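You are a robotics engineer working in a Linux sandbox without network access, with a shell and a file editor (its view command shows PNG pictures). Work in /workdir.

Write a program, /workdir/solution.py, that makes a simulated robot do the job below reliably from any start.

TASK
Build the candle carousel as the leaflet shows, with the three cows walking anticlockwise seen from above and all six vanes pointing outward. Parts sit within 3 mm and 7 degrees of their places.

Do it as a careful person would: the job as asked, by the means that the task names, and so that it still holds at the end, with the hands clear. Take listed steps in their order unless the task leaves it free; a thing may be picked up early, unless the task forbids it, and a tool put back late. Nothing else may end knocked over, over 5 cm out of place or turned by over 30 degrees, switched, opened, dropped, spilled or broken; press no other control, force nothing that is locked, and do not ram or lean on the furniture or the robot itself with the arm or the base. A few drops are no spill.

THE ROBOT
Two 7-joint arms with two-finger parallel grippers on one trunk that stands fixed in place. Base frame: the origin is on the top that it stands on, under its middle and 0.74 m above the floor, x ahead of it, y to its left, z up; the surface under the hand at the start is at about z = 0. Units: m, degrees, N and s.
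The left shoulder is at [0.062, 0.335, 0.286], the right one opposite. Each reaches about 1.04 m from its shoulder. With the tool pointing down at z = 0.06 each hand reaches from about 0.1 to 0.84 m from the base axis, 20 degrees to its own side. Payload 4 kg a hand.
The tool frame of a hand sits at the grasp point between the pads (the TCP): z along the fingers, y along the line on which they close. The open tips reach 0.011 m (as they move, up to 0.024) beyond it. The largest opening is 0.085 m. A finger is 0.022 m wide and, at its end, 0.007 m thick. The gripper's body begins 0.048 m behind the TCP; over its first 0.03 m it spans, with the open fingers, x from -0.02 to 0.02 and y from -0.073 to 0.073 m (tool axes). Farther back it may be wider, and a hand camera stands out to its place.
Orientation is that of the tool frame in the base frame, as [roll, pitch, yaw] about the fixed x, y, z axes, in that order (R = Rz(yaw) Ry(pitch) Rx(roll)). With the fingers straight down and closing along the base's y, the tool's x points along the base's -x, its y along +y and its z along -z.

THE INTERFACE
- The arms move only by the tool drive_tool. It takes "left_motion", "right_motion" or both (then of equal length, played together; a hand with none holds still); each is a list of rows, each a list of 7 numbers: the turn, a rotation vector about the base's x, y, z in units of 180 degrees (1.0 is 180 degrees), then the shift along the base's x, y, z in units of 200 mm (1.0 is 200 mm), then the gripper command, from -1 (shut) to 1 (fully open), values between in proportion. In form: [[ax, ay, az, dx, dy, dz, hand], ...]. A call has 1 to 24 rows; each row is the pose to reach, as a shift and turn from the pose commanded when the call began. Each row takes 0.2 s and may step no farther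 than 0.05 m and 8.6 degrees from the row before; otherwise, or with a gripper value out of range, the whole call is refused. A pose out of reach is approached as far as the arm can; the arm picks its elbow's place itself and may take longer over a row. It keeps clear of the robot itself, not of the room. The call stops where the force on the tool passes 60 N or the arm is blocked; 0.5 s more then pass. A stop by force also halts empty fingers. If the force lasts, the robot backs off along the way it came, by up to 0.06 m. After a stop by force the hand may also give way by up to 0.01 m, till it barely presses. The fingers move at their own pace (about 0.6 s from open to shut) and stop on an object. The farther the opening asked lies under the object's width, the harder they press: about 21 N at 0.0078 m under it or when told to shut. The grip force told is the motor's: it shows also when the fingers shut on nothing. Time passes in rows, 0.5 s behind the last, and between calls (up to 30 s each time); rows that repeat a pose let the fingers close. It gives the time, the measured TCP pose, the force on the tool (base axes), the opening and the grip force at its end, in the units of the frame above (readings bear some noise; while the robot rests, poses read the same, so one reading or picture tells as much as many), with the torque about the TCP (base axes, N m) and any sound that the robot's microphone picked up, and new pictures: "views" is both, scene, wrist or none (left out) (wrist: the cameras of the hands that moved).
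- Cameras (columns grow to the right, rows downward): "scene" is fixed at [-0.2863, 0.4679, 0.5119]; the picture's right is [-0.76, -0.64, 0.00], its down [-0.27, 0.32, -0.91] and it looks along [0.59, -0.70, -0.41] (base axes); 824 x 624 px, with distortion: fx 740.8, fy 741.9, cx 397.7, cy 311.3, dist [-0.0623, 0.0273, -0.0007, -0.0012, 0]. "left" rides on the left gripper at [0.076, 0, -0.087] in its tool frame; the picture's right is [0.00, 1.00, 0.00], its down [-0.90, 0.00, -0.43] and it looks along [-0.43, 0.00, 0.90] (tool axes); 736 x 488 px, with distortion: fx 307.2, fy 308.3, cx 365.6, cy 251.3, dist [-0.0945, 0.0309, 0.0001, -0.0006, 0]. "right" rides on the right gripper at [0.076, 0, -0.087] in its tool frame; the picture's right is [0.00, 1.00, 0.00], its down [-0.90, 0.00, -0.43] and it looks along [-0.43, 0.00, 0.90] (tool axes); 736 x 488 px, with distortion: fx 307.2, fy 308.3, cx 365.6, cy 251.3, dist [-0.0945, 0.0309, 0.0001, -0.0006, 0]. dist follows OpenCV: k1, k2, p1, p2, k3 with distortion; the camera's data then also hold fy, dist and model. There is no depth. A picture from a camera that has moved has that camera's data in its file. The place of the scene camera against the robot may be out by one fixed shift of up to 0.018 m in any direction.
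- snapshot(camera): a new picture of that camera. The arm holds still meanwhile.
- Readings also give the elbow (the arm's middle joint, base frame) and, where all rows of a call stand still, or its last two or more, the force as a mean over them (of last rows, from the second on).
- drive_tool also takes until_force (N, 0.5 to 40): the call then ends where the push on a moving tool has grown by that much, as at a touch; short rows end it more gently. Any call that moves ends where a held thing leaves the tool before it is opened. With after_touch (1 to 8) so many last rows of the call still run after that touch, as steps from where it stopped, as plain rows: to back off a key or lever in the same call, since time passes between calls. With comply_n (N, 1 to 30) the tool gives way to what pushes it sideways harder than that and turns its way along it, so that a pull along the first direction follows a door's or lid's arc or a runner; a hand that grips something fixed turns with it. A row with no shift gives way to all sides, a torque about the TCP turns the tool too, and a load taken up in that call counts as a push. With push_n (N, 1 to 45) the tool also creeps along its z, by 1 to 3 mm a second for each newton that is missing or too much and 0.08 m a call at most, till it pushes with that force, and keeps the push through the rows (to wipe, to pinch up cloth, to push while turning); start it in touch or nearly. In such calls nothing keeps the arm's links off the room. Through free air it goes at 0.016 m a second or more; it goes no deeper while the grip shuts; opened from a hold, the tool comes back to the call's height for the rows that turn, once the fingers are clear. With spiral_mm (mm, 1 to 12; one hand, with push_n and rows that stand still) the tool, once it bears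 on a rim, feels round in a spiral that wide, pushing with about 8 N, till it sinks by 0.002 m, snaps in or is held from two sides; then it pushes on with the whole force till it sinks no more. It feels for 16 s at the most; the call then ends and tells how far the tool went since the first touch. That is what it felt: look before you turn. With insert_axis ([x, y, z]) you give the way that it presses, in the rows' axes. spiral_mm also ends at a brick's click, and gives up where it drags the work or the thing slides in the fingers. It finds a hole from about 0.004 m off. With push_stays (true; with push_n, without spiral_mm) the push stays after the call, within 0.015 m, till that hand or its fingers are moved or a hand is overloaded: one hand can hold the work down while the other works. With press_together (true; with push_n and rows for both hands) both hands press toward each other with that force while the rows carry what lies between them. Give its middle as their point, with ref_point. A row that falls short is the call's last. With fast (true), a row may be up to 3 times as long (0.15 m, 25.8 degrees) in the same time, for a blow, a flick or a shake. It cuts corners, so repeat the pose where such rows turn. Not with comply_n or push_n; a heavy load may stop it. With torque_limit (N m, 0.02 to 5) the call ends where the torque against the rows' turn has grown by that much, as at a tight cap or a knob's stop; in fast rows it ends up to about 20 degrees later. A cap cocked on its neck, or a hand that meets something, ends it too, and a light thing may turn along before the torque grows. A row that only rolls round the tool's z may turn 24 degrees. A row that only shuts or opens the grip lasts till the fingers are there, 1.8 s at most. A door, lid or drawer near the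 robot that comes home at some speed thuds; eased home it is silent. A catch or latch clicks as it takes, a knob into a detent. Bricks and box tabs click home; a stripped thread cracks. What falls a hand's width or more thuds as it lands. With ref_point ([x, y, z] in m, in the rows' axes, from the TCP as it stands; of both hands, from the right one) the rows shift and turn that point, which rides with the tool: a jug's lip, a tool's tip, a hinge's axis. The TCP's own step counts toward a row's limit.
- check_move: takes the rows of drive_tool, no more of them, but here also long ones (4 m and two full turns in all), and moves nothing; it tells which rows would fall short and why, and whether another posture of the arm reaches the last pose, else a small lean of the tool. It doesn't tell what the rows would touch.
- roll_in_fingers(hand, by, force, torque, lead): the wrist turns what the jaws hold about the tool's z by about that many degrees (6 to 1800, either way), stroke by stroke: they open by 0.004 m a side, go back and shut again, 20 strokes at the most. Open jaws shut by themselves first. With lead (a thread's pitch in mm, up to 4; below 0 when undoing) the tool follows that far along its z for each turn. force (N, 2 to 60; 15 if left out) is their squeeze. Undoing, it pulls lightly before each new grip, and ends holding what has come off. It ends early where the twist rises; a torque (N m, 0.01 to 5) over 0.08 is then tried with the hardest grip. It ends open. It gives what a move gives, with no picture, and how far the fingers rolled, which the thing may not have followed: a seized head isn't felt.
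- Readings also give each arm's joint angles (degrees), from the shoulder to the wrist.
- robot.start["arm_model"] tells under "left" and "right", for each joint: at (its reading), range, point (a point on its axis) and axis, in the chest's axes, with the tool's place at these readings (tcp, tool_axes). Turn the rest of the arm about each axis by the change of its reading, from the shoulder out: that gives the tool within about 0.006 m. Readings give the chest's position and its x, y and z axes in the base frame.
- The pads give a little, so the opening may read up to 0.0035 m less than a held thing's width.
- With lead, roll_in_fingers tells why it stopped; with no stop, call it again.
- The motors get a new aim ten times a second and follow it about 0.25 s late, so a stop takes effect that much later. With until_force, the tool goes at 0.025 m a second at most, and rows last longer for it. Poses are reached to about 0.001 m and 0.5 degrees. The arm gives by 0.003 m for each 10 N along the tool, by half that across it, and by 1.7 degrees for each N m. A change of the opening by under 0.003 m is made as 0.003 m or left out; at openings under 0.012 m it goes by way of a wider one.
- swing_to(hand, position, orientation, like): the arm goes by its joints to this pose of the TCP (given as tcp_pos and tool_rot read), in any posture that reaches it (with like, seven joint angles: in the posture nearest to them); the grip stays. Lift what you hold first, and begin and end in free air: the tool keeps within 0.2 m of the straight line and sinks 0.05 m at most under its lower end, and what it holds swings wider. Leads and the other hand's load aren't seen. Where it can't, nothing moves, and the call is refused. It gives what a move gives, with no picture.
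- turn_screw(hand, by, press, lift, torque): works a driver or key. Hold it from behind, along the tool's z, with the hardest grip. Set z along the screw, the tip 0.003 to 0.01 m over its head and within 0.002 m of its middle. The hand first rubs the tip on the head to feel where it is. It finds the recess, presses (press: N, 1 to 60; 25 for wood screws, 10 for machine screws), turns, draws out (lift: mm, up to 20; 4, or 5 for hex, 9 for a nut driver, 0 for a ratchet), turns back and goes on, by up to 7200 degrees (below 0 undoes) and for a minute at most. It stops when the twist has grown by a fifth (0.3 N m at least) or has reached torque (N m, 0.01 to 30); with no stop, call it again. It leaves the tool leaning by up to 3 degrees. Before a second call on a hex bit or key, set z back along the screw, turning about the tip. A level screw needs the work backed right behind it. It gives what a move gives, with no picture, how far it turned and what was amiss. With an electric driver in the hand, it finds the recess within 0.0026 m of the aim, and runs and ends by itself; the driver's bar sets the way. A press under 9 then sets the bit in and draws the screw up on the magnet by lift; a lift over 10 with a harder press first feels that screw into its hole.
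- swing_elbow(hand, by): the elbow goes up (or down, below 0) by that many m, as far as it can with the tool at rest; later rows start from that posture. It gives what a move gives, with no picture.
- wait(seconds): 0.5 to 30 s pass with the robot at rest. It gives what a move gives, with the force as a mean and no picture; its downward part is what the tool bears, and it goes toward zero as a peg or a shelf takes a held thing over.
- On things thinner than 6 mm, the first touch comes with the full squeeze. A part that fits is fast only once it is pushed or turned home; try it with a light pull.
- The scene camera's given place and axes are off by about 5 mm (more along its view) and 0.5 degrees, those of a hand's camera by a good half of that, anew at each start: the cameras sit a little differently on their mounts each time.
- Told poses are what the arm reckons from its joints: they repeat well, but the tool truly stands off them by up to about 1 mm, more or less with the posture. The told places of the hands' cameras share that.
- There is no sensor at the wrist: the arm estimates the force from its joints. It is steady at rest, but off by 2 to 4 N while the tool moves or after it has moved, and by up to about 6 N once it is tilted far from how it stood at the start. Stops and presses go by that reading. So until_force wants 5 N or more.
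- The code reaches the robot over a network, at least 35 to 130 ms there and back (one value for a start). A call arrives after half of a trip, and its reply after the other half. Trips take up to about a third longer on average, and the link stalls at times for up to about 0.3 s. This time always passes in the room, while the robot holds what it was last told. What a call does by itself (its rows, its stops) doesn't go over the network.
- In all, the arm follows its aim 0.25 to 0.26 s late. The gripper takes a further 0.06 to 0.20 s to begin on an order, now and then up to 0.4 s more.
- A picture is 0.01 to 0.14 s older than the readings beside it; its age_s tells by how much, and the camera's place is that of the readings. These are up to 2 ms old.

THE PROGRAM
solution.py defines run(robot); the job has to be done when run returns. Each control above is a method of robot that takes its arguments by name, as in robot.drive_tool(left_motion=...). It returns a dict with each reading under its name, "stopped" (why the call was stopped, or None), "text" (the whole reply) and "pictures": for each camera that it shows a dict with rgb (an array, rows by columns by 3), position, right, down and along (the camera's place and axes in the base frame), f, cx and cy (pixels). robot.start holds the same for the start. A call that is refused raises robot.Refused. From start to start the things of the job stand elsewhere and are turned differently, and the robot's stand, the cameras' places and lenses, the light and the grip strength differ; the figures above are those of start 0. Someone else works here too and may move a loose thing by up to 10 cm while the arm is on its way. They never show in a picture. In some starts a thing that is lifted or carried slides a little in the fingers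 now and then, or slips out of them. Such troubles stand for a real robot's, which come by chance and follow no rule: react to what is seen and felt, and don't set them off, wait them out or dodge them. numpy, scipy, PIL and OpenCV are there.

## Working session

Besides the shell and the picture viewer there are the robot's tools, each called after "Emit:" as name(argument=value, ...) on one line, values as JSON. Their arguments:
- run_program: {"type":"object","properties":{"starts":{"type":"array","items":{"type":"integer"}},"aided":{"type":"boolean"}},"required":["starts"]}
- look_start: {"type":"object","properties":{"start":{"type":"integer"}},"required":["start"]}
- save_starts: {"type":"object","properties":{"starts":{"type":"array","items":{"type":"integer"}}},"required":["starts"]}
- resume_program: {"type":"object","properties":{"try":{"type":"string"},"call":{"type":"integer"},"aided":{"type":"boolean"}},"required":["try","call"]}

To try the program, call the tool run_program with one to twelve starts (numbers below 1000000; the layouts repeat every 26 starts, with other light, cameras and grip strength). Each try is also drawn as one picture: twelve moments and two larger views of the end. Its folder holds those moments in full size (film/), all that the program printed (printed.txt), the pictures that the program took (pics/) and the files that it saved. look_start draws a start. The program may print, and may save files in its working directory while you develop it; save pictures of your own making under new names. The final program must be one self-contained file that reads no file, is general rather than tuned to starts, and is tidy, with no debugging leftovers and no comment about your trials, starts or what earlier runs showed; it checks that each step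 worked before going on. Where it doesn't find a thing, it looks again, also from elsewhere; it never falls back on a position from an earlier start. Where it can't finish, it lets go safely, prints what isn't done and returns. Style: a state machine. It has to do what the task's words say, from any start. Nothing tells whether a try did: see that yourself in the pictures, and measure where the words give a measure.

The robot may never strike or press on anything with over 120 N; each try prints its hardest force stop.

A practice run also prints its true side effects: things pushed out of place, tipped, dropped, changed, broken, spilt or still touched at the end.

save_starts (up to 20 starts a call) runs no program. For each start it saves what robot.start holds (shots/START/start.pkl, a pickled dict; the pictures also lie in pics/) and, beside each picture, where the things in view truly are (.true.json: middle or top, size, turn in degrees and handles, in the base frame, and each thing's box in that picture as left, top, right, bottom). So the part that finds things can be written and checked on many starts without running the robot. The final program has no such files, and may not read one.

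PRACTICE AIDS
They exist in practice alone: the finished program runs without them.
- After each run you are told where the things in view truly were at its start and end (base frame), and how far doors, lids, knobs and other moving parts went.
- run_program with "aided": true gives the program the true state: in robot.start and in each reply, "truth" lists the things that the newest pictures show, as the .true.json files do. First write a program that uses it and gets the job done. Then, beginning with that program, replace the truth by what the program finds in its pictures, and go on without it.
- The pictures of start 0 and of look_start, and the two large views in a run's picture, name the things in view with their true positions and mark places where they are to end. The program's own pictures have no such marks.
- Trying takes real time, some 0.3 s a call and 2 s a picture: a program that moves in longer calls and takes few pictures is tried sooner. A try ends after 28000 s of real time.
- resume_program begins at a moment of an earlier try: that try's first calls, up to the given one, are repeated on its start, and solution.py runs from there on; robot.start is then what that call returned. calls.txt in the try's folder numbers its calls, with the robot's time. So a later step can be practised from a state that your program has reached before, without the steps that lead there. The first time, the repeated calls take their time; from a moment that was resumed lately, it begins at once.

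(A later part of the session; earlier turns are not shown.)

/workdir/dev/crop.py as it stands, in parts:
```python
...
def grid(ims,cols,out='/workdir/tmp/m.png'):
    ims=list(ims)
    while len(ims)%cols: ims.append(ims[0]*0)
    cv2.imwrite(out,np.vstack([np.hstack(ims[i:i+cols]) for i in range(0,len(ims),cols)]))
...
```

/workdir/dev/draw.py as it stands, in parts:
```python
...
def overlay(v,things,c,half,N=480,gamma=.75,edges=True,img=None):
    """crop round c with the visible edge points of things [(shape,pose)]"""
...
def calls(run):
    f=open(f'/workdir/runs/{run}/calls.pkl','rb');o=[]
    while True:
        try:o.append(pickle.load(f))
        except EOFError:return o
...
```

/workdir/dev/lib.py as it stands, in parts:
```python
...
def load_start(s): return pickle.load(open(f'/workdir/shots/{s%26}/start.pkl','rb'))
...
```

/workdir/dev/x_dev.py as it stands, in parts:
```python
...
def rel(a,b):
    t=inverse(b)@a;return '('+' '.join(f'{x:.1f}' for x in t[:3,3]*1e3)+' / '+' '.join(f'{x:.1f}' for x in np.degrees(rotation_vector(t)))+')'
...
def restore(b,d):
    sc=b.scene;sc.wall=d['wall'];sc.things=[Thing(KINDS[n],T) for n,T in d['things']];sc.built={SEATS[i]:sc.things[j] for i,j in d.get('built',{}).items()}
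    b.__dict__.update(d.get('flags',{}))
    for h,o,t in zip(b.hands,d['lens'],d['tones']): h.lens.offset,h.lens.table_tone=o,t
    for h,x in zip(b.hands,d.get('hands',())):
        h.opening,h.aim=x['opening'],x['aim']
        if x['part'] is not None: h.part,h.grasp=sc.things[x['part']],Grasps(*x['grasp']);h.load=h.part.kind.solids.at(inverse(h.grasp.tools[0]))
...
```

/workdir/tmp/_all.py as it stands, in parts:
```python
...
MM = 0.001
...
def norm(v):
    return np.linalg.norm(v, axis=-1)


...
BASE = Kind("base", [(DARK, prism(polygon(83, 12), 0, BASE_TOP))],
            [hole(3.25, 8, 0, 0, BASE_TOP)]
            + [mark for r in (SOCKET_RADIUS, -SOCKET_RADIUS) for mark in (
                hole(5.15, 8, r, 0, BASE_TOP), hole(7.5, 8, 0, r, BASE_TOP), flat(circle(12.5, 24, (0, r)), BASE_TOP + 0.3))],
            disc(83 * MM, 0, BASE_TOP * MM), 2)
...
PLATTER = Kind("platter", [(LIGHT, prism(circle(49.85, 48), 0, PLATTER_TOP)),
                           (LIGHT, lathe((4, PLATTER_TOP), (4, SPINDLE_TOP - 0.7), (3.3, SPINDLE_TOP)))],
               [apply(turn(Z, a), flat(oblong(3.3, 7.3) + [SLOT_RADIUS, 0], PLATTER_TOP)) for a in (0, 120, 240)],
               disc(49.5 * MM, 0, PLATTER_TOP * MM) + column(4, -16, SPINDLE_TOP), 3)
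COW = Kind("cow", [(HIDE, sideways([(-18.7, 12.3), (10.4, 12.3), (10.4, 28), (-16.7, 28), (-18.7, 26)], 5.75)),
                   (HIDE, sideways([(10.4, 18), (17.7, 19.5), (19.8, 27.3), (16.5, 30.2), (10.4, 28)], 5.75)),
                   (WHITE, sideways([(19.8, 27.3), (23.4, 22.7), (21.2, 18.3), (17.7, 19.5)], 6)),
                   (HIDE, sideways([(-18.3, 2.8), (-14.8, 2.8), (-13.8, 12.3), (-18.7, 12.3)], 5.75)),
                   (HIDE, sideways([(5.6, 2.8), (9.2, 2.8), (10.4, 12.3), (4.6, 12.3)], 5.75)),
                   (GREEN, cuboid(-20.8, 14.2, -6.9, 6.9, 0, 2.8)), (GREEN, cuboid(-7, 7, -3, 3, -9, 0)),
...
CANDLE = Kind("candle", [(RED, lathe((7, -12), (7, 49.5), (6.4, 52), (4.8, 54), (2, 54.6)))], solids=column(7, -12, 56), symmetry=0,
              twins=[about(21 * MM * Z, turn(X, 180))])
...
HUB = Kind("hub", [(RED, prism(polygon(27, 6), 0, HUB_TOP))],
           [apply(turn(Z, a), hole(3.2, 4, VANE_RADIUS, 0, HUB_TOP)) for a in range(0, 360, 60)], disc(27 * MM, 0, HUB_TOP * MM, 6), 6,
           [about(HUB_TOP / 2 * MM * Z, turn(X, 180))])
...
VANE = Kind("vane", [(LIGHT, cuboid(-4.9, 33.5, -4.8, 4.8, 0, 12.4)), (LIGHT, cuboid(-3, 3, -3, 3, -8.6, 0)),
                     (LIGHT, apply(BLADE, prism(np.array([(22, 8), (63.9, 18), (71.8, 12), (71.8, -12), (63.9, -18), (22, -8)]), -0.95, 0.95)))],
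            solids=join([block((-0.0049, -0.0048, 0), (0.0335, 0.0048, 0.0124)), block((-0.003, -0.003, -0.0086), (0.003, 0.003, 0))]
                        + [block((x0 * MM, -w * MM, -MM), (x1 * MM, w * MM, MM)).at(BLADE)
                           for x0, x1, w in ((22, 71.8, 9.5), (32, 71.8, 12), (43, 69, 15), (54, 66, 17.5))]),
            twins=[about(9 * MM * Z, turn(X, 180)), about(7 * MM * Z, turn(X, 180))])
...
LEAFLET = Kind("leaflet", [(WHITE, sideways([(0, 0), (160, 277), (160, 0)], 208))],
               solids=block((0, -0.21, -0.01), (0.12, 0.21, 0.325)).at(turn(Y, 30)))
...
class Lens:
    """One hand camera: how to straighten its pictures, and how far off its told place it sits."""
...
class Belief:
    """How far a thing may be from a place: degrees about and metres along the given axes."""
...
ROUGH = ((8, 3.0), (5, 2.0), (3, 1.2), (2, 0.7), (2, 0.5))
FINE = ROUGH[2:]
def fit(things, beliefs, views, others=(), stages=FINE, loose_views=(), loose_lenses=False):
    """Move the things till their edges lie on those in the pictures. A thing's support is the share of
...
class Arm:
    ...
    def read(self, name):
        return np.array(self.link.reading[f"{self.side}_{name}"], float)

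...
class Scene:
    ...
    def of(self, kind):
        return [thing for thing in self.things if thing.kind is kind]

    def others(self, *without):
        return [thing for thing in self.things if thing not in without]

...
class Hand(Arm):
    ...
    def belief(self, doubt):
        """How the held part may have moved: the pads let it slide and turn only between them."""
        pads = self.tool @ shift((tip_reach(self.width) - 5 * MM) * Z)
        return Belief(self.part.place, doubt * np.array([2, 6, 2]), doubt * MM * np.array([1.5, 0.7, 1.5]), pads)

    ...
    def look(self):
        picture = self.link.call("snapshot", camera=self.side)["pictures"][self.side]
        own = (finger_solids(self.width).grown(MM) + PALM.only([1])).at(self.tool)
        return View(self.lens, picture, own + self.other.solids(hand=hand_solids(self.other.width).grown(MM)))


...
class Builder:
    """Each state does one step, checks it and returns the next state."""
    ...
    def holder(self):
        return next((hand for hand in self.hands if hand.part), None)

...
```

```bash
cd /workdir && cat src/e_vision.py; for s in 26 31 35 32 36 47; do grep -B2 "made out" runs/017_start$s/log.txt | grep -v "TROUBLE\|^--\|INSERT\|EXAMINE" | cut -c1-150 | sed "s/^/$s /"; done
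```

```text
# ------------------------------------------------------------------ pictures and edges

CANVAS = (792, 536)
CENTRE = np.array(CANVAS) / 2
GAMMA, FAR = 1.9, 2.0
AROUND = unit(np.array(list(itertools.product((-2, -0.5, 0.5, 2), repeat=3))))


class Lens:
    """One hand camera: how to straighten its pictures, and how far off its told place it sits."""

    def __init__(self, picture):
        self.focal = float(picture["f"])
        given = np.array([[picture["f"], 0, picture["cx"]], [0, picture["fy"], picture["cy"]], [0, 0, 1.0]])
        wanted = np.array([[self.focal, 0, CENTRE[0]], [0, self.focal, CENTRE[1]], [0, 0, 1.0]])
        self.maps = cv2.initUndistortRectifyMap(given, np.array(picture["dist"], float), None, wanted, CANVAS, cv2.CV_32FC1)
        height, width = picture["rgb"].shape[:2]
        self.covered = (np.abs(self.maps[0] - width / 2) < width / 2 - 3) & (np.abs(self.maps[1] - height / 2) < height / 2 - 3)
        self.offset = np.eye(4)
        self.table_tone = np.zeros(3)


class View:
    """A straightened picture with the place it was taken from and the robot parts that block it."""

    def __init__(self, lens, picture, blocking):
        self.lens = lens
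        self.rgb = cv2.remap(np.ascontiguousarray(picture["rgb"]), *lens.maps, cv2.INTER_CUBIC, borderMode=cv2.BORDER_REPLICATE)
        self.told = frame(picture["along"], np.array(picture["right"], float), picture["position"])
        self.offset, self.tone_index = np.eye(4), None
        self.range = lens.covered * np.float32(2 * FAR)
        for solid in zip(blocking.poses, blocking.halves, blocking.radii):
            self.block_out(*solid)

    def block_out(self, place, half, radius):
        """Note how far each pixel sees before it meets a rounded box."""
        outline = np.zeros(self.range.shape, np.uint8)
        self.paint(outline, apply(place, np.sign(AROUND) * half + 1.06 * radius * AROUND), 1)
        rows, columns = np.nonzero(outline)
        camera = inverse(place) @ self.pose
        rays = camera[:3, :2] @ (np.array([columns, rows]) - CENTRE[:, None]) / self.lens.focal + camera[:3, 2:3]
        met = ((-np.sign(rays) * (half + radius)[:, None] - camera[:3, 3:]) / rays).max(0)
        self.range[rows, columns] = np.minimum(self.range[rows, columns], met)

    @property
    def pose(self):
        return self.told @ self.lens.offset @ self.offset

    def project(self, points):
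        """Pixels and depths of points in the base frame."""
        seen = apply(inverse(self.pose), points)
        depth = np.maximum(seen[..., 2:], 1e-3)
        return seen[..., :2] * (self.lens.focal / depth) + CENTRE, seen[..., 2]

    def paint(self, image, points, value):
        """Fill the outline of a convex body."""
        pixels, depth = self.project(points)
        if (depth > 0.01).any():
            outline = cv2.convexHull(np.rint(8 * np.clip(pixels[depth > 0.01], -3000, 3000)).astype(np.int32))
            cv2.fillConvexPoly(image, outline, value, shift=3)

    def faces(self, thing):
        """Whether some of a thing may be in the picture."""
        pixel, depth = self.project(apply(thing.place, thing.shape.middle))
        return depth > 0.04 and (np.abs(pixel - CENTRE) < CENTRE + thing.shape.radius * self.lens.focal / depth).all()

    def sees(self, pixels, depth=FAR):
        return sample(self.range, pixels, cv2.INTER_NEAREST) > depth


def sample(image, pixels, how=cv2.INTER_LINEAR):
    """The picture's values at pixels of any array shape; zero outside it."""
    count = pixels[..., 0].size
    rows = np.zeros((-(-count // 256) or 1, 256, 2), "f4")
    rows.reshape(-1, 2)[:count] = pixels.reshape(-1, 2)
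    return cv2.remap(image, rows, None, how).reshape(-1, *image.shape[2:])[:count].reshape(pixels.shape[:-1] + image.shape[2:])


class Edges:
    """Points on a thing's visible edges in one view, and the steps in brightness found across them."""

    def __init__(self, view, shape, place, others, reach, spacing=3.0):
        eye = view.pose[:3, 3]
        own_eye = apply(inverse(place), eye)
        pixel = norm(own_eye - shape.middle) / view.lens.focal
        edge, share = shape.outline(own_eye, pixel * max(spacing, shape.radius / pixel / 30))
        a, b = shape.points[shape.edges[edge]].transpose(1, 0, 2)
        points = a + share[:, None] * (b - a)
        pixels, depth = view.project(apply(place, points))
        keep = np.flatnonzero(view.sees(pixels, depth) & (depth > 0.03))
        keep = keep[~shape.hulls.hide(points[keep], own_eye, -0.05 * MM)]
        for other_shape, other_place in others:
            to_other = inverse(other_place) @ place
            middle = apply(inverse(to_other), other_shape.middle) - own_eye
            sight = points[keep] - own_eye
            share_of_way = np.clip(sight @ middle / (sight * sight).sum(1), 0, 1)
            near = np.flatnonzero(norm(sight * share_of_way[:, None] - middle) < other_shape.radius)
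            if len(near):
                hidden = other_shape.hulls.hide(apply(to_other, points[keep[near]] + 1.5 * MM * unit(-sight[near])),
                                                apply(to_other, own_eye), 0.3 * MM)
                keep = np.delete(keep, near[hidden])
        self.edge, self.share, self.points, self.pixels = edge[keep], share[keep], points[keep], pixels[keep]
        along = unit(view.project(apply(place, self.points + MM * unit(b - a)[keep]))[0] - self.pixels)
        self.normals = along[:, ::-1] * [1, -1]
        self.find_steps(view, along, depth[keep], reach)
        to_camera = inverse(view.pose) @ place
        seen = apply(to_camera, self.points)
        pull = np.column_stack([self.normals, -(self.normals * seen[:, :2]).sum(1) / seen[:, 2]]) * view.lens.focal / seen[:, 2:]
        self.by_camera = -np.hstack([np.cross(seen, pull), pull])
        pull = pull @ to_camera[:3, :3]
        self.by_thing = np.hstack([np.cross(self.points, pull), pull])

    def find_steps(self, view, along, depth, reach):
        steps = np.arange(-reach - 2, reach + 2.1, 0.5)
        pixels = (self.pixels[:, None, None] + steps[:, None, None] * self.normals[:, None, None]
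                  + np.array([-1.3, 0, 1.3])[:, None] * along[:, None, None])
        profile = sample(view.rgb, pixels).mean(2, dtype="f4") ** GAMMA
        size = norm(profile[:, 4:] + profile[:, 3:-1] - profile[:, 1:-3] - profile[:, :-4]) / 3
        before, peak, after = size[:, :-2], size[:, 1:-1], size[:, 2:]
        brightness = (profile[:, 3:-3].mean(2) + 30) ** (1 / GAMMA)
        contrast = peak / (GAMMA * brightness ** (GAMMA - 1)) / (1.6 + 0.02 * brightness)
        free = view.sees(pixels[:, 3:-3, 1], depth[:, None])
        self.strengths = ((peak > before) & (peak >= after) & free) * contrast ** 3 / (1 + contrast ** 3)
        self.offsets = steps[3:-3] + 0.25 * (before - after) / np.minimum(before + after - 2 * peak, -1e-6)

    def match(self, moved, blur):
        """Where the points are drawn to, and how firmly, if they have moved by so many pixels."""
        weights = self.strengths * np.exp(-0.5 * np.minimum(((self.offsets - moved[:, None]) / blur) ** 2, 50))
        total = weights.sum(1) + 1e-9
        return (weights * self.offsets).sum(1) / total, total / (total + 0.25)


class Belief:
    """How far a thing may be from a place: degrees about and metres along the given axes."""

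    def __init__(self, place, turns, shifts, axes=None):
        self.place, self.axes = place, shift(place[:3, 3]) if axes is None else axes
        self.spread = np.r_[np.radians(turns) * np.ones(3), np.multiply(shifts, np.ones(3))]
        t = inverse(self.axes) @ place
        carry = np.block([[t[:3, :3], np.zeros((3, 3))], [np.cross(np.eye(3), t[:3, 3]) @ t[:3, :3], t[:3, :3]]])
        self.whiten = carry / self.spread[:, None]

    def miss(self, places):
        t = inverse(self.axes) @ places @ inverse(self.place) @ self.axes
        return np.concatenate([rotation_vector(t), t[..., :3, 3]], -1) / self.spread

    def varied(self, places, spread, random):
        """The places, each moved at random along the axes as they ride with it."""
        axes = inverse(self.place) @ self.axes
        moves = twists(random.normal(size=(len(places), 6)) * np.minimum(spread, self.spread))
        level_axes = places @ axes
        level_axes[:, :3, :3] = self.axes[:3, :3]
        return level_axes @ moves @ np.linalg.inv(level_axes) @ places


POSTURE_ERROR = Belief(np.eye(4), 0.1, 0.6 * MM)
MOUNT_ERROR = Belief(np.eye(4), 0.4, 3 * MM)
ROUGH = ((8, 3.0), (5, 2.0), (3, 1.2), (2, 0.7), (2, 0.5))
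FINE = ROUGH[2:]


def fit(things, beliefs, views, others=(), stages=FINE, loose_views=(), loose_lenses=False):
    """Move the things till their edges lie on those in the pictures. A thing's support is the share of
    its edges that found one; the least of them is returned."""
    for view in loose_views:
        view.offset = np.eye(4)
    lenses = list(dict.fromkeys(view.lens for view in views)) if loose_lenses else []
    cameras = list(loose_views) + lenses
    slots = {owner: slice(6 * i, 6 * i + 6) for i, owner in enumerate(list(things) + cameras)}
    for reach, blur in stages:
        base, lean = np.zeros((6 * len(slots),) * 2), np.zeros(6 * len(slots))
        priors = [(thing, belief, thing.place) for thing, belief in zip(things, beliefs)]
        priors += [(camera, MOUNT_ERROR if camera in lenses else POSTURE_ERROR, camera.offset) for camera in cameras]
        for owner, belief, place in priors:
            base[slots[owner], slots[owner]] = belief.whiten.T @ belief.whiten
            lean[slots[owner]] = -belief.whiten.T @ belief.miss(place)
        found = []
        for thing, view in itertools.product(things, views):
            if view.faces(thing):
                edges = Edges(view, thing.shape, thing.place, [(t.shape, t.place) for t in (*things, *others) if t is not thing], reach)
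                owners = [thing] + [camera for camera in (view, view.lens) if camera in slots]
                found.append((thing, edges, np.r_[tuple(slots[owner] for owner in owners)],
                              np.hstack([edges.by_thing] + [edges.by_camera] * (len(owners) - 1))))
        step = np.zeros(len(lean))
        for _ in range(4):
            normal, side = base.copy(), lean.copy()
            for _, edges, index, jacobian in found:
                wanted, weight = edges.match(jacobian @ step[index], blur)
                weighted = jacobian.T * (weight / (0.25 + blur ** 2))
                normal[np.ix_(index, index)] += weighted @ jacobian
                side[index] += weighted @ wanted
            step = np.linalg.solve(normal, side)
        for thing in things:
            thing.place = thing.place @ twist(step[slots[thing]])
        for camera in cameras:
            camera.offset = camera.offset @ twist(step[slots[camera]])
    for thing in things:
        weights = np.concatenate([edges.match(jacobian @ step[index], 0.5)[1] for t, edges, index, jacobian in found if t is thing] + [[]])
        thing.support = weights.sum() / 0.8 / (len(weights) + 8)
    return min(thing.support for thing in things)
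26 [186 316s 473r]   measure 2 cow (-3.8 0.0 -1.0 / -1.0 -5.8 1.3) s0.66/c0.17 parent (0.2 0.2 -0.2 / -0.0 -0.0 -0.1) s0.93 | off (-3.9 -0.6 13.1 / -1.1 
26 [189 318s 477r]    fine 2 cow (0.0 0.0 0.0 / 0.0 0.0 0.0) s0.47/c0.17 parent (0.0 0.0 0.0 / 0.0 0.0 0.0) s0.74 | off (1.2 -0.3 12.9 / 0.3 0.3 0.1)
26 [760 1501s 2083r]   measure 1 crossbar (0.0 0.0 0.0 / 0.0 0.0 0.0) s0.32/c-0.08
31 [248 430s 581r]    fine 2 cow (-0.3 0.0 0.2 / -0.0 -0.0 -0.4) s0.65/c0.38 parent (0.1 0.1 -0.2 / -0.0 0.0 0.0) s0.91 | off (-0.5 0.1 13.8 / 0.2 0.2 -0
31 [251 432s 584r]    fine 2 cow (0.0 0.0 0.0 / 0.0 0.0 0.0) s0.49/c0.38 parent (0.0 0.0 0.0 / 0.0 0.0 0.0) s0.70 | off (-0.2 0.0 13.2 / 0.1 0.1 -0.2)
35 [263 496s 626r]   measure 2 cow (0.1 -1.1 5.5 / -3.0 -4.4 1.9) s0.52/c0.41 parent (0.3 -0.5 0.4 / -0.0 0.1 0.1) s0.91 | off (0.1 -0.4 22.3 / -2.8 -4.3
35 [266 499s 630r]    fine 2 cow (0.0 0.0 0.0 / 0.0 0.0 0.0) s0.48/c0.41 parent (0.0 0.0 0.0 / 0.0 0.0 0.0) s0.92 | off (-0.2 -0.1 12.8 / -0.2 -0.1 -0.3)
35 [282 525s 668r]   measure 2 cow (0.0 0.0 0.0 / 0.0 0.0 0.0) s0.50/c0.37 parent (0.0 0.0 0.0 / 0.0 0.0 0.0) s0.92 | off (0.5 -0.3 17.1 / 0.1 -0.2 -0.1)
32 [543 901s 1559r]    fine 2 candle (-0.0 -0.2 0.1 / -0.1 0.0 0.0) s0.53/c0.55 parent (-0.0 0.1 -0.2 / 0.0 0.0 -0.0) s0.70 | off (0.0 0.5 16.1 / 0.2 0.3
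32 [546 904s 1562r]    fine 2 candle (0.0 0.0 0.0 / 0.0 0.0 0.0) s0.46/c0.55 parent (0.0 0.0 0.0 / 0.0 0.0 0.0) s0.68 | off (0.2 0.2 16.2 / -0.1 -0.2 0.3
32 [561 933s 1597r]   measure 2 candle (-0.4 -0.7 1.7 / 1.0 -3.7 -1.5) s0.67/c0.70 parent (0.3 0.1 0.1 / -0.1 -0.0 0.0) s0.83 | off (0.5 -0.5 21.5 / 2.8 
32 [564 938s 1602r]    fine 2 candle (0.0 0.0 0.0 / 0.0 0.0 0.0) s0.44/c0.70 parent (0.0 0.0 0.0 / 0.0 0.0 0.0) s0.72 | off (-0.1 0.5 15.2 / 0.3 -0.1 0.1
32 [869 1572s 2415r]    fine 2 vane (-0.7 0.0 -0.5 / -0.7 0.2 0.1) s0.51/c0.32 parent (0.0 0.1 0.2 / 0.0 -0.0 -0.0) s0.90 | off (-0.6 -0.7 11.6 / -1.8 1.
32 [872 1574s 2419r]    fine 2 vane (0.0 0.0 0.0 / 0.0 0.0 0.0) s0.50/c0.32 parent (0.0 0.0 0.0 / 0.0 0.0 0.0) s0.90 | off (-0.1 0.2 13.1 / -0.2 -0.3 0.0
36 [1042 2010s 2731r]   measure 2 vane (-0.1 0.1 0.3 / 0.1 0.0 0.2) s0.85/c0.52 parent (0.1 0.2 0.1 / 0.1 -0.1 -0.0) s0.93 | off (0.1 0.2 16.2 / 0.2 0.1 
36 [1045 2014s 2737r]    fine 2 vane (0.0 0.0 0.0 / 0.0 0.0 0.0) s0.48/c0.52 parent (0.0 0.0 0.0 / 0.0 0.0 0.0) s0.92 | off (0.4 -0.4 13.1 / 0.2 0.1 -0.2
36 [1291 2560s 3398r]   measure 1 vane (0.0 0.0 0.0 / 0.0 0.0 0.0) s0.43/c0.87
36 [1293 2562s 3400r]   measure 1 vane (0.0 0.0 0.0 / 0.0 0.0 0.0) s0.38/c0.81
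36 [1295 2564s 3403r]   measure 1 vane (0.0 0.0 0.0 / 0.0 0.0 0.0) s0.46/c0.81
47 [349 686s 805r]    fine 2 cow (0.2 -0.1 0.3 / -0.4 -0.3 -0.7) s0.50/c-0.08 parent (0.2 -0.1 -0.3 / 0.0 -0.1 1.1) s0.75 | off (0.0 -0.8 13.9 / -0.5 -0.
47 [352 688s 808r]    fine 2 cow (0.0 0.0 0.0 / 0.0 0.0 0.0) s0.49/c-0.08 parent (0.0 0.0 0.0 / 0.0 0.0 0.0) s0.84 | off (-0.0 0.2 12.7 / -0.2 0.1 -0.2)
47 [394 729s 876r]    fine 2 cow (0.2 -0.1 0.1 / -0.2 -0.6 -0.1) s0.53/c-0.03 parent (0.1 0.1 0.1 / 0.0 -0.1 1.9) s0.62 | off (-0.5 -0.5 13.1 / -0.4 -0.9
47 [397 731s 879r]    fine 2 cow (0.0 0.0 0.0 / 0.0 0.0 0.0) s0.48/c-0.03 parent (0.0 0.0 0.0 / 0.0 0.0 0.0) s0.63 | off (-0.7 -0.3 13.1 / -0.1 -0.3 -1.2
47 [400 735s 885r]   measure 1 cow (0.0 0.0 0.0 / 0.0 0.0 0.0) s0.47/c0.74
47 [402 737s 890r]   measure 1 cow (0.0 0.0 0.0 / 0.0 0.0 0.0) s0.48/c0.55
```

```bash
cd /workdir && export OPENBLAS_NUM_THREADS=1 && cat >> dev/replay.py <<'E'
def at_snap(run,n,count=2):
    """builder and views as they were when snapshot n (the last of count) was taken"""
    d=pickle.load(open(f'/workdir/runs/{run}/snap{n:04d}.pkl','rb'))
    class R: start=dict(load_start(0),**d['reading'])
    b=_B[0]=Builder(R);restore(b,d['state']);vs=[]
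    for m in range(n-count+1,n+1):
        s=pickle.load(open(f'/workdir/runs/{run}/snap{m:04d}.pkl','rb'));h=b.hands[int(s['side']=='right')]
        l=Lens(s['picture']);l.offset,l.table_tone=h.lens.offset,h.lens.table_tone;h.lens=l
        b.link.call=lambda *a,**k:{'pictures':{s['side']:s['picture']}};vs.append(h.look());vs[-1].age=s['picture'].get('age_s')
    return b,vs
E
cat > tmp/t_fine.py <<'E'
exec(open('/workdir/dev/replay.py').read())
ims=[]
for s,n in ((31,251),(36,1045),(32,546),(26,189)):
    b,vs=at_snap(f'017_start{s}',n);h=b.holder;part=h.part
    par=b.scene.of({COW:PLATTER,VANE:HUB,CANDLE:BASE}[part.kind])[0];p0,q0=part.place,par.place;oth=b.scene.others(part,par)
    for name,stages,loose,doubt,pm in (('fine',FINE,vs[1:],.25,.3),('rough',ROUGH,vs[1:],.25,.3),('rough1',ROUGH[1:],vs[1:],.25,.3),('both',ROUGH[1:],vs,.25,.3),('wide',ROUGH[1:],vs[1:],1,1)):
        part.place,par.place=p0,q0
        for v in vs: v.offset=np.eye(4)
        fit([part,par],[h.belief(doubt),Belief(q0,(.2,.2,1) if par.kind is BASE else (1,1,5),pm*MM)],vs,oth,stages,loose)
        print(s,name,f'{part.support:.2f} {par.support:.2f}',rel(part.place,p0),rel(par.place,q0),rel(vs[1].offset,np.eye(4)),[v.age for v in vs])
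        if name=='fine': ims+=[overlay(v,[(t.shape,t.place) for t in [part,par]+[t for t in oth if norm(t.middle-part.middle)<.12]],part.place[:3,3],.045,400) for v in vs]
grid(ims,4)
E
python3 tmp/t_fine.py
```

```text
31 fine 0.49 0.70 (-0.1 0.2 0.4 / -0.2 -1.0 -0.0) (-0.0 -0.2 0.3 / 0.2 0.1 -0.6) (0.5 0.5 0.0 / -0.1 0.1 0.1) [0.076, 0.095]
31 rough 0.69 0.91 (0.1 0.3 0.3 / 0.2 -0.0 -0.3) (0.0 -0.3 0.3 / 0.0 -0.0 -0.1) (1.8 1.1 1.0 / -0.0 0.0 -0.0) [0.076, 0.095]
31 rough1 0.69 0.91 (0.1 0.3 0.3 / 0.1 -0.0 -0.2) (0.0 -0.2 0.3 / 0.0 -0.0 -0.1) (1.8 1.1 1.0 / -0.0 0.0 0.0) [0.076, 0.095]
31 both 0.67 0.90 (0.1 -0.0 -0.1 / -0.0 -0.0 -0.1) (-0.2 0.1 0.0 / 0.0 -0.0 -0.2) (1.5 0.7 0.8 / -0.0 0.0 -0.0) [0.076, 0.095]
31 wide 0.68 0.91 (-0.0 0.4 0.3 / 0.1 -0.0 -0.2) (0.0 -0.2 0.4 / 0.0 -0.0 -0.1) (1.8 1.0 0.9 / -0.0 0.0 -0.0) [0.076, 0.095]
36 fine 0.48 0.92 (0.1 -0.3 0.3 / -0.2 -0.2 0.7) (0.1 -0.2 -0.5 / -0.1 0.1 0.0) (-0.9 -0.1 0.0 / -0.0 -0.0 -0.0) [0.053, 0.023]
36 rough 0.86 0.93 (0.3 -0.3 -0.3 / -0.1 -0.0 -0.1) (0.1 -0.2 -0.1 / -0.1 0.0 0.1) (-0.9 0.3 -0.3 / 0.0 -0.1 -0.1) [0.053, 0.023]
36 rough1 0.85 0.93 (0.3 -0.3 -0.3 / -0.1 0.0 -0.1) (0.1 -0.2 -0.1 / -0.1 0.0 0.1) (-0.9 0.3 -0.3 / 0.0 -0.1 -0.1) [0.053, 0.023]
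36 both 0.85 0.93 (0.2 -0.1 -0.2 / -0.0 0.0 -0.0) (-0.2 -0.2 -0.1 / -0.1 0.0 0.1) (-1.0 0.4 -0.1 / 0.0 -0.1 -0.1) [0.053, 0.023]
36 wide 0.85 0.93 (0.3 -0.3 -0.3 / -0.1 0.0 -0.1) (0.1 -0.2 -0.1 / -0.1 0.0 0.1) (-0.9 0.3 -0.3 / 0.0 -0.1 -0.1) [0.053, 0.023]
32 fine 0.46 0.68 (-0.2 -0.2 -0.1 / 0.3 0.1 -0.0) (0.3 -0.0 0.0 / -0.0 -0.1 0.0) (0.1 0.0 -0.2 / -0.0 0.0 0.0) [0.115, 0.139]
32 rough 0.70 0.81 (-0.2 -0.4 -0.1 / -0.1 -0.1 0.0) (0.3 -0.0 0.0 / -0.1 -0.1 0.0) (-0.7 0.5 0.7 / -0.1 -0.1 -0.0) [0.115, 0.139]
32 rough1 0.70 0.81 (-0.1 -0.4 -0.1 / -0.1 -0.2 -0.0) (0.3 -0.0 0.0 / -0.1 -0.1 0.0) (-0.7 0.5 0.6 / -0.1 -0.1 -0.0) [0.115, 0.139]
32 both 0.72 0.80 (0.2 -0.3 -0.0 / -0.5 -0.7 0.0) (0.0 0.3 0.1 / -0.1 -0.1 0.0) (-0.8 0.4 0.4 / -0.1 -0.1 0.0) [0.115, 0.139]
32 wide 0.72 0.81 (-0.2 -0.4 0.3 / -0.8 -1.3 -0.3) (0.4 -0.0 0.1 / -0.1 -0.1 0.0) (-0.7 0.7 0.5 / -0.1 -0.0 0.0) [0.115, 0.139]
26 fine 0.47 0.74 (-0.1 -0.2 0.4 / -0.4 0.3 -0.0) (-0.0 0.1 -0.1 / 0.1 0.0 1.5) (0.3 0.6 0.5 / -0.0 -0.0 0.0) [0.044, 0.025]
26 rough 0.49 0.93 (-1.4 -0.1 0.3 / -0.3 3.5 -0.2) (0.0 -0.0 -0.1 / -0.0 -0.0 1.7) (1.3 0.7 1.1 / 0.0 0.1 0.1) [0.044, 0.025]
26 rough1 0.50 0.93 (-1.4 -0.1 0.3 / -0.3 3.6 -0.1) (0.0 -0.0 -0.1 / -0.0 -0.0 1.7) (1.3 0.7 1.1 / 0.0 0.1 0.1) [0.044, 0.025]
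26 both 0.49 0.93 (-1.6 -0.1 0.2 / -0.2 3.7 -0.1) (0.0 -0.2 -0.2 / -0.0 -0.1 1.6) (1.1 0.5 1.1 / -0.0 0.1 0.1) [0.044, 0.025]
26 wide 0.51 0.93 (-1.4 -0.3 0.4 / -0.9 3.8 -0.5) (0.0 0.0 -0.1 / -0.0 -0.0 1.6) (1.3 0.7 1.1 / 0.0 0.1 0.1) [0.044, 0.025]
```

View /workdir/tmp/m.png

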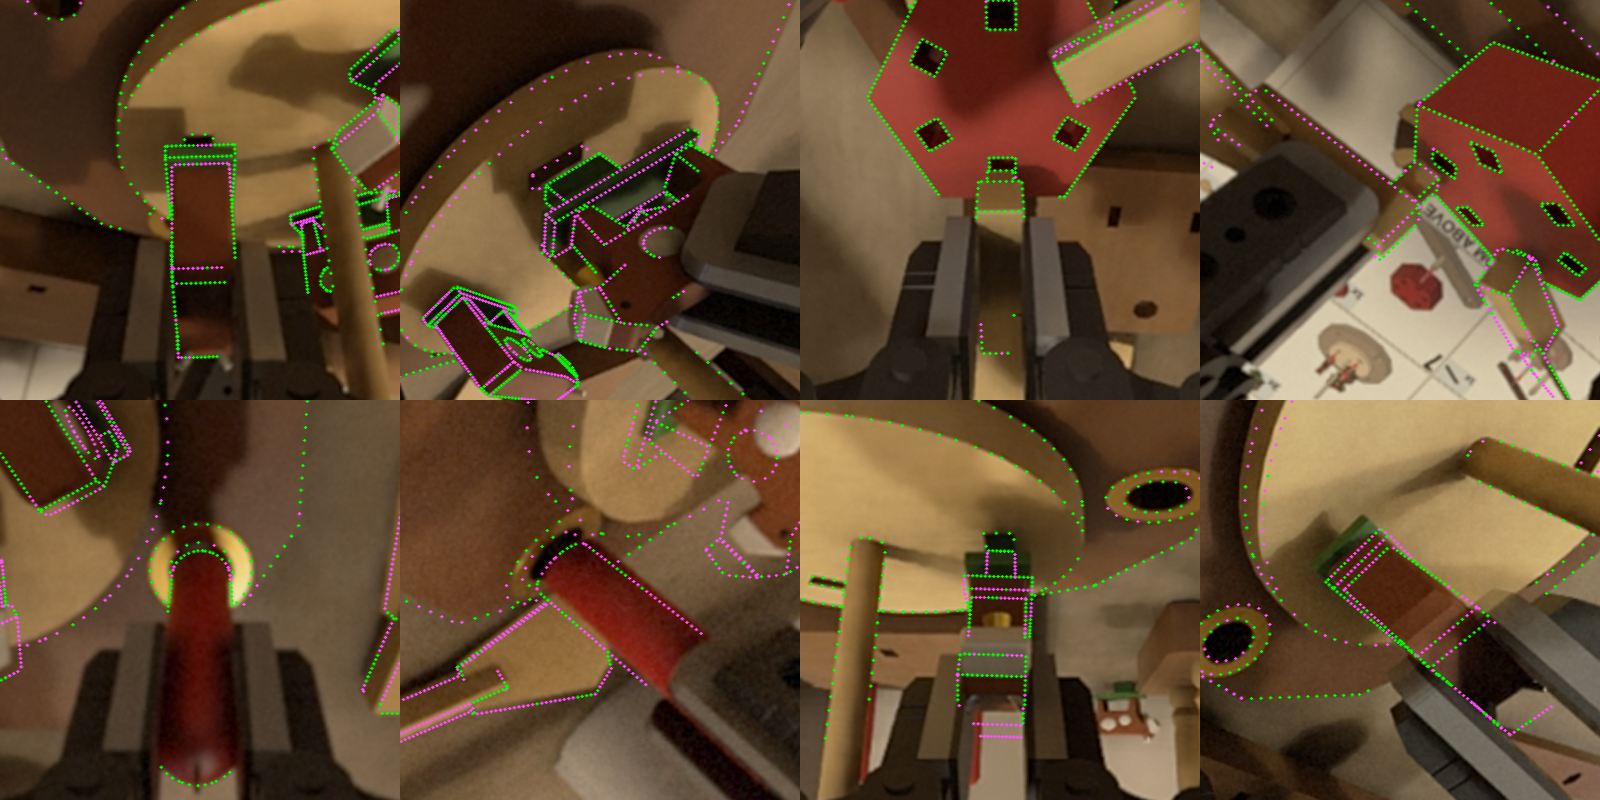

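```bash
cd /workdir && cat > dev/ctx.sh <<'E'
#!/bin/bash
# ctx.sh run lo hi [width]
awk -v a=$2 -v b=$3 '{n=substr($1,2)+0} n>=a&&n<=b' /workdir/runs/$1/log.txt | grep -v "REFUSED\|CHOOSE\|RECOVER\|EXAMINE\|INSERT${5:+\|$5}" | sed -E 's/ [0-9]+r\]/]/; s/ +/ /g' | cut -c1-${4:-150}; echo
E
chmod +x dev/ctx.sh; grep -h TROUBLE runs/017_start{36,42,49,35,26,47}/log.txt | grep -v "refused\|made out" | cut -c1-90 | tr '\n' ';'; echo; dev/ctx.sh 017_start36 694 715; dev/ctx.sh 017_start42 84 100;  dev/ctx.sh 017_start42 906 990 130; grep ENTER runs/017_start49/log.txt | grep -i "candle" | cut -c1-110; dev/ctx.sh 017_start32 599 606
```

```text
[226 397s 551r] TROUBLE the cow slipped in the right hand;[703 1183s 1762r] TROUBLE the left hand met something;[844 1495s 2084r] TROUBLE the hub slipped in the left hand;[91 207s 335r] TROUBLE the right hand met something;[627 1027s 1549r] TROUBLE the crossbar slipped in the right hand;[915 1665s 2382r] TROUBLE the vane slipped in the left hand;[982 1860s 2579r] TROUBLE the vane slipped in the left hand;[826 1322s 1911r] TROUBLE the candle does not go in;[1160 1862s 2677r] TROUBLE the vane does not sit in its place;[73 174s 292r] TROUBLE the vane is not where it was expected;[352 633s 836r] TROUBLE the cow is not where it was expected;[84 202s 311r] TROUBLE the platter slipped in the left hand;[253 472s 585r] TROUBLE the cow slipped in the left hand;
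[701 1178s] sight crossbar (-0.1 -0.1 0.1 / -0.6 0.3 0.1) s0.89/c0.72
[703 1183s] STOPPED drive_tool stopped in row 10 (left hand): the force on the tool changed by as much as was asked; the commanded pose now lies on th
[703 1183s] TROUBLE the left hand met something
[704 1184s] SURVEY 

[89 202s] sight vane (-0.1 -0.5 0.4 / -0.7 0.2 -0.2) s0.76/c0.96 s0.69/c0.86 s0.67/c0.87
[91 207s] STOPPED drive_tool stopped in row 11 (right hand): the force on the tool changed by as much as was asked; the commanded pose now lies on the
[91 207s] TROUBLE the right hand met something
[93 209s] SURVEY 

[911 1657s] sight vane (0.7 -0.1 -1.0 / 0.0 -0.7 0.4) s0.80/c0.91 s0.58/c0.87 s0.59/c0.76
[915 1665s] STOPPED drive_tool stopped in row 4 (left hand): the held thing left the tool; the commanded pose is now the measured 
[915 1665s] TROUBLE the vane slipped in the left hand
[917 1668s] SURVEY 
[971 1806s] PICK left vane at [ 187.97 -139.66 9.27] up[-0.01 0.31 -0.95] cost 7.81 w6 o20 z[0. 0. 1.] x[ 0. 1. -0.] tip[ 0. 8. -4
[978 1851s] sight vane (0.2 -0.8 1.4 / 0.9 0.4 0.4) s0.88/c0.93 s0.70/c0.81 s0.70/c0.81
[982 1860s] STOPPED drive_tool stopped in row 4 (left hand): the held thing left the tool; the commanded pose is now the measured 
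[982 1860s] TROUBLE the vane slipped in the left hand
[984 1863s] SURVEY 

[603 1043s 1535r]   ENTER candle 0 [0. 0. 0.] IN (0.2 0.2 0.6 / 0.0 0.3 -0.3)
[650 1134s 1642r]   ENTER candle 0 [0. 0. 0.] rim (-0.1 -0.3 16.5 / 0.0 -0.3 -0.0)
[674 1160s 1682r]   ENTER candle 0 [0. 0. 0.] rim (0.3 -0.2 16.9 / -0.2 -0.2 0.0)
[698 1185s 1717r]   ENTER candle 0 [0.52 0.47 0.  ] rim (-0.5 0.9 15.9 / 1.1 -0.3 -0.2)
[719 1209s 1752r]   ENTER candle 0 [-0.52 -0.47  0.  ] rim (0.2 -1.1 16.4 / 0.1 0.1 0.1)
[737 1225s 1775r]   ENTER candle 0 [-0.47  0.52  0.  ] rim (-1.0 -0.7 16.5 / -0.2 0.1 -0.0)
[757 1243s 1800r]   ENTER candle 0 [ 0.47 -0.52  0.  ] rim (0.4 0.5 16.4 / -0.1 0.0 -0.2)
[769 1255s 1816r]   ENTER candle 0 [0.27 1.27 0.  ] rim (-1.4 0.2 15.7 / 0.0 -0.3 0.4)
[793 1283s 1856r]   ENTER candle 0 [-0.27 -1.27  0.  ] rim (1.3 0.2 16.4 / 0.4 0.2 -0.3)
[805 1298s 1877r]   ENTER candle 0 [-1.27  0.27  0.  ] rim (-0.2 -1.4 15.3 / -0.7 -0.0 -0.0)
[826 1322s 1911r]   ENTER candle 0 [ 1.27 -0.27  0.  ] rim (0.3 1.5 16.2 / 0.3 0.2 -0.2)
[862 1377s 1984r]   ENTER candle 0 [0. 0. 0.] rim (-0.6 0.5 15.9 / -0.3 0.4 -0.0)
[879 1394s 2007r]   ENTER candle 0 [0. 0. 0.] rim (-0.0 -0.6 16.0 / -0.3 0.4 0.2)
[899 1414s 2037r]   ENTER candle 0 [0.52 0.47 0.  ] rim (-0.3 0.4 15.6 / 0.3 0.2 -0.2)
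[925 1443s 2080r]   ENTER candle 0 [-0.52 -0.47  0.  ] IN (0.3 -0.3 1.1 / 0.2 -0.2 0.0)
[599 1012s] ENTER candle 0 [0. 0. 0.] IN (-0.2 -0.1 7.9 / -0.3 0.3 0.1)
[599 1012s] RELEASE 
[603 1015s] measure 2 candle (-0.4 0.0 0.1 / -0.3 0.2 -0.5) s0.64/c0.40 parent (0.3 0.1 -0.3 / -0.0 -0.0 -0.0) s0.78 | off (-0.8 -0.4 8.4 / -0.6 0.4 -
[603 1015s] TROUBLE the candle does not sit in its place
[603 1015s] SURVEY 
```

```bash
cd /workdir && cat > dev/t_calls.py <<'E'
# t_calls.py run lo hi : tool pose and force after each call
import pickle,sys,numpy as np
np.set_printoptions(precision=1,suppress=True,linewidth=200)
f=open(f'/workdir/runs/{sys.argv[1]}/calls.pkl','rb');lo,hi=map(int,sys.argv[2:4])
while True:
    try:n,name,k,r=pickle.load(f)
    except EOFError:break
    if lo<=n<=hi and name!='snapshot':
        s=k.get('hand') or ('left' if 'left_motion' in k else 'right');m=k.get(s+'_motion')
        print(n,s[0],name[:5],len(m) if m else '',np.array(m[-1][3:6])*200 if m else '','pos',np.array(r[s+'_tcp_pos'])*1e3,'F',np.array(r[s+'_wrist_force']),f"w{r[s+'_gripper_width']*1e3:.1f}",np.array(r[s+'_joint angles']).round() if n==hi else '',(r['stopped'] or '')[:30])
E
python3 dev/t_calls.py 017_start49 628 652; dev/ctx.sh 017_start49 604 650 200 | head -n 14; python3 dev/t_calls.py 017_start32 586 600;  python3 dev/t_calls.py 017_start36 699 704; python3 dev/t_calls.py 017_start42 88 92
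```

```text
629 l drive 3 [-0.1 -0.3 -3. ] pos [ 211.1 -178.1   82.9] F [ 0.3 -2.2 -0.1] w13.9  
632 l drive 3 [-0.1 -0.1  0.2] pos [ 210.8 -178.7   84.1] F [ 1.8 -1.5  3. ] w13.9  
635 l drive 3 [-0.   0.2 -0.2] pos [ 211.  -178.6   83.3] F [ 0.1 -3.3  0.7] w13.9  
638 l drive 3 [0.1 0.2 0.7] pos [ 210.8 -178.1   84.4] F [ 0.8 -1.6  1. ] w13.9  
641 l drive 3 [ 0.1 -0.  -0.5] pos [ 211.  -178.3   84. ] F [ 1.6 -1.5  0.6] w13.9  
644 l drive 1 [ 0.   0.  -1.2] pos [ 211.  -178.3   82.7] F [ 2.1 -0.8  0. ] w13.9  
645 l drive 1 [ 0.   0.  -1.2] pos [ 211.1 -178.1   81.6] F [ 1.6 -0.7  1.3] w13.9  
646 l drive 1 [ 0.   0.  -1.2] pos [ 211.1 -178.    80.8] F [0.7 0.4 2. ] w13.9  
647 l drive 1 [ 0.   0.  -1.2] pos [ 211.2 -177.9   79.2] F [ 0.8 -1.5  0.9] w13.9  
648 l drive 1 [ 0.   0.  -1.2] pos [ 211.  -178.1   78.5] F [ 1.4 -1.4  1.9] w13.9  
649 l drive 1 [ 0.   0.  -1.2] pos [ 211.  -178.1   78.5] F [ 1.2 -0.1  5.1] w13.9  
650 l drive 3 [0.  0.  7.2] pos [ 210.8 -178.    84.6] F [-0.1 -2.3  0.6] w13.9  
[607 1046s] measure 2 candle (0.0 0.2 -1.2 / 1.1 0.3 -0.2) s0.84/c0.35 parent (-0.1 0.1 0.1 / 0.0 0.0 0.1) s0.86 | off (0.6 -0.0 -0.7 / -0.3 -0.8 -0.6)
[607 1046s] PICK left candle at [ 297.22 -398.57 43.47] up[0. 0.03 1. ] cost 1.11 w14 o28 z[ 0.07 -0.25 -0.97] x[ 0.25 -0.93 0.26] tip[ 0.8 -3. 26.41]
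[613 1075s] sight candle (0.2 -0.2 0.5 / -1.8 -0.1 -0.1) s0.73/c0.65 s0.63/c0.77
[618 1085s] measure 1 candle (0.6 0.4 -0.1 / 0.4 0.6 -0.4) s0.76/c0.32
[618 1085s] CARRY seat 7 cost 0.53 w14 o28 z[ 0.07 -0.26 -0.96] x[ 0.26 -0.93 0.27] tip[ 0.25 -3.14 26.34]
[625 1107s] measure 2 candle (-0.3 -0.4 0.3 / 0.6 0.1 -0.0) s0.80/c0.39 parent (0.1 0.4 -0.7 / 0.1 0.0 0.1) s0.87 | off (0.1 -0.1 43.7 / -0.2 0.6 -0.1)
[628 1111s] measure 2 candle (-0.3 0.6 -0.3 / 0.2 0.0 -0.3) s0.68/c0.37 parent (-0.0 -0.2 0.3 / 0.0 0.0 0.0) s0.86 | off (-0.4 0.1 19.0 / -0.0 0.1 -0.5)
[631 1114s] fine 2 candle (0.3 -0.1 -0.0 / -0.2 -0.2 -0.1) s0.69/c0.37 parent (-0.0 0.3 0.2 / 0.1 0.0 0.0) s0.89 | off (-0.3 0.3 15.6 / 0.2 0.2 -0.0)
[634 1116s] fine 2 candle (-0.3 0.2 -0.3 / 0.2 0.4 0.0) s0.62/c0.37 parent (-0.0 -0.4 -0.2 / -0.1 -0.0 -0.1) s0.87 | off (0.5 -0.1 16.6 / -0.2 0.1 0.0)
[637 1120s] fine 2 candle (0.0 -0.5 -0.3 / -0.9 -0.3 0.0) s0.69/c0.37 parent (0.0 0.1 0.2 / 0.0 -0.0 0.1) s0.87 | off (1.0 0.2 15.3 / 0.4 -0.9 0.1)
[640 1123s] fine 2 candle (-0.2 0.7 -0.1 / 1.2 0.4 -0.0) s0.72/c0.37 parent (-0.0 0.1 -0.1 / -0.0 -0.0 -0.0) s0.89 | off (-0.9 -0.8 16.4 / -0.7 1.0 -0.0)
[643 1125s] fine 2 candle (0.1 0.3 -0.1 / -0.1 -0.1 -0.0) s0.70/c0.37 parent (-0.2 0.1 0.1 / 0.1 0.0 0.0) s0.88 | off (0.2 -0.1 15.9 / 0.0 -0.3 -0.0)
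[650 1134s] ENTER candle 0 [0. 0. 0.] rim (-0.1 -0.3 16.5 / 0.0 -0.3 -0.0)

587 r drive 3 [-0.5 -0.2 -0.4] pos [ 218.7 -135.6   81.5] F [1.2 0.1 1.3] w14.1  
590 r drive 1 [ 0.   0.  -1.1] pos [ 218.7 -135.5   80.5] F [1.  0.5 1.8] w14.1  
591 r drive 1 [ 0.   0.  -1.1] pos [ 218.8 -135.7   79.6] F [0.9 0.5 1.5] w14.1  
592 r drive 1 [ 0.   0.  -1.1] pos [ 218.7 -135.8   78.2] F [0.7 1.  2.2] w14.1  
593 r drive 1 [ 0.   0.  -1.1] pos [ 218.7 -135.6   77.2] F [1.1 0.9 2.5] w14.1  
594 r drive 1 [ 0.   0.  -1.1] pos [ 218.8 -135.6   75.9] F [1.5 0.8 2.4] w14.1  
595 r drive 1 [ 0.   0.  -1.1] pos [ 218.8 -135.9   74.7] F [1.6 0.3 2.5] w14.1  
596 r drive 1 [ 0.   0.  -1.1] pos [ 218.7 -135.6   73.7] F [ 1.6 -0.2  2.5] w14.1  
597 r drive 1 [ 0.   0.  -1.1] pos [ 218.5 -135.4   72.9] F [0.7 0.1 3.6] w14.1  
598 r drive 1 [ 0.   0.  -1.2] pos [ 218.5 -135.4   72.9] F [ 0.3 -0.3  5.9] w14.1  
599 r drive 1 [0. 0. 1.] pos [ 218.5 -135.4   72.8] F [ 0.4 -0.1  5.9] w14.1  
600 r drive 2 [0. 0. 0.] pos [ 218.8 -135.7   72.2] F [ 0.7 -0.6  2.5] w27.8 [ -93.  -40. -107.  139.  -62.   53. -108.] 
699 l swing   pos [336.7  26.5  76.5] F [-2.3 -1.8 -1.7] w27.6  
700 l drive 2 [0. 0. 0.] pos [337.   26.1  76.6] F [-2.3 -2.4 -1.4] w37.4  
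702 l drive 1 [-0.7  0.3  0.1] pos [336.1  26.5  77.9] F [-0.6 -1.9 -1.9] w37.4  
703 l drive 10 [ -0.3  -0.2 -50. ] pos [336.3  26.   33.1] F [-1.5 -2.9 -0.1] w37.4  stopped in row 10 (left hand):
704 l drive 3 [ 0.3  0.1 30. ] pos [335.7  26.3  63.7] F [-1.5 -1.9  0.4] w37.4 [  64.   36.   25.  113.  -25.   37. -108.] 
88 r swing   pos [ 351.8 -116.3   75.6] F [ 1.  2. -1.] w24.0  
90 r drive 1 [-0.1  0.4  0.1] pos [ 352.2 -115.9   76.1] F [ 0.4  1.7 -1. ] w24.0  
91 r drive 11 [ 11.2 -26.7 -40.8] pos [ 364.3 -142.4   36.3] F [ 0.8 -1.1  0.3] w24.0  stopped in row 11 (right hand)
92 l drive 2 [0. 0. 0.] pos [273.9 366.2 532.1] F [ 0.8 -1.6 -1.3] w10.0 [ -11.  -18.   -1.   80.   -0.  105. -115.] 
```

```bash
cd /workdir && export OPENBLAS_NUM_THREADS=1 && cat > tmp/t_v.py <<'E'
exec(open('/workdir/dev/replay.py').read())
ims=[]
for s,n,c,half in eval(sys.argv[1]):
    b,(v,)=at_snap(s if isinstance(s,str) else f'017_start{s}',n,1);c=np.array(c)*MM if c else b.holder.part.middle
    im=overlay(v,[(t.shape,t.place) for t in b.scene.things if norm(t.middle-c)<.2 and t.kind is not LEAFLET],c,half,520);cv2.putText(im,f'{s} {n}',(5,18),0,.6,(0,255,255),2);ims.append(im)
grid(ims,min(3,len(ims)))
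E
grep -h "^\[83 \|^\[905 " runs/017_start42/log.txt | grep PICK | cut -c1-200; grep -h -B3 "not where" runs/017_start{35,26}/log.txt | cut -c1-200; cat runs/017_start*/log.txt | grep ENTER | awk '{k=$5; r=($0~/ rim /)?"rim":"in"; c[k" "r]++} END{for(x in c) print x,c[x]}' | sort | tr '\n' ';'
python3 tmp/t_v.py "[(36,701,(335,26,6),.08),(42,89,(384,-150,18),.07),(42,911,(180,-138,9),.07),(42,978,(188,-139,9),.07),(35,73,(379,-112,11),.09),(26,352,(353,17,7),.09)]"
```

```text
[83 189s 323r] PICK right vane ASIDE at [ 389.22 -140.56   18.29] up[ 0.15 -0.57  0.81] cost 1.85 w10 o24 z[-0.26  0.   -0.97] x[ 0.97  0.   -0.26] tip[7.87 0.   5.77]
[905 1613s 2351r] PICK left vane at [ 176.42 -137.55    8.81] up[ 0.    0.31 -0.95] cost 7.35 w6 o20 z[0. 0. 1.] x[ 0. -1.  0.] tip[ 0.    0.   -4.25]
[60 159s 277r] LAY_DOWN 
[63 165s 284r]   measure 1 vane (1.4 0.4 0.4 / 2.4 -1.1 -0.2) s0.76/c0.82
[73 174s 292r]   sight vane (0.0 0.0 0.0 / 0.0 0.0 0.0) s0.46/c0.82 s0.48/c0.74 s0.53/c0.81
[73 174s 292r] TROUBLE the vane is not where it was expected
--
[346 604s 798r] CHOOSE 
[346 604s 822r] PICK right cow at [115.36  23.92   6.82] up[-0.01  1.   -0.04] cost 9.14 w42 o56 z[ 0.   -0.97 -0.26] x[ 0.   -0.26  0.97] tip[ 2.35 -0.48 21.97]
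[352 633s 836r]   sight cow (0.0 0.0 0.0 / 0.0 0.0 0.0) s0.38/c-0.95 s0.38/c-0.95
[352 633s 836r] TROUBLE the cow is not where it was expected
candle in 20;candle rim 15;cow in 32;cow rim 8;crossbar in 20;crossbar rim 1;hub in 10;hub rim 5;pillar in 20;pillar rim 2;platter in 12;platter rim 1;vane in 60;vane rim 5;
```

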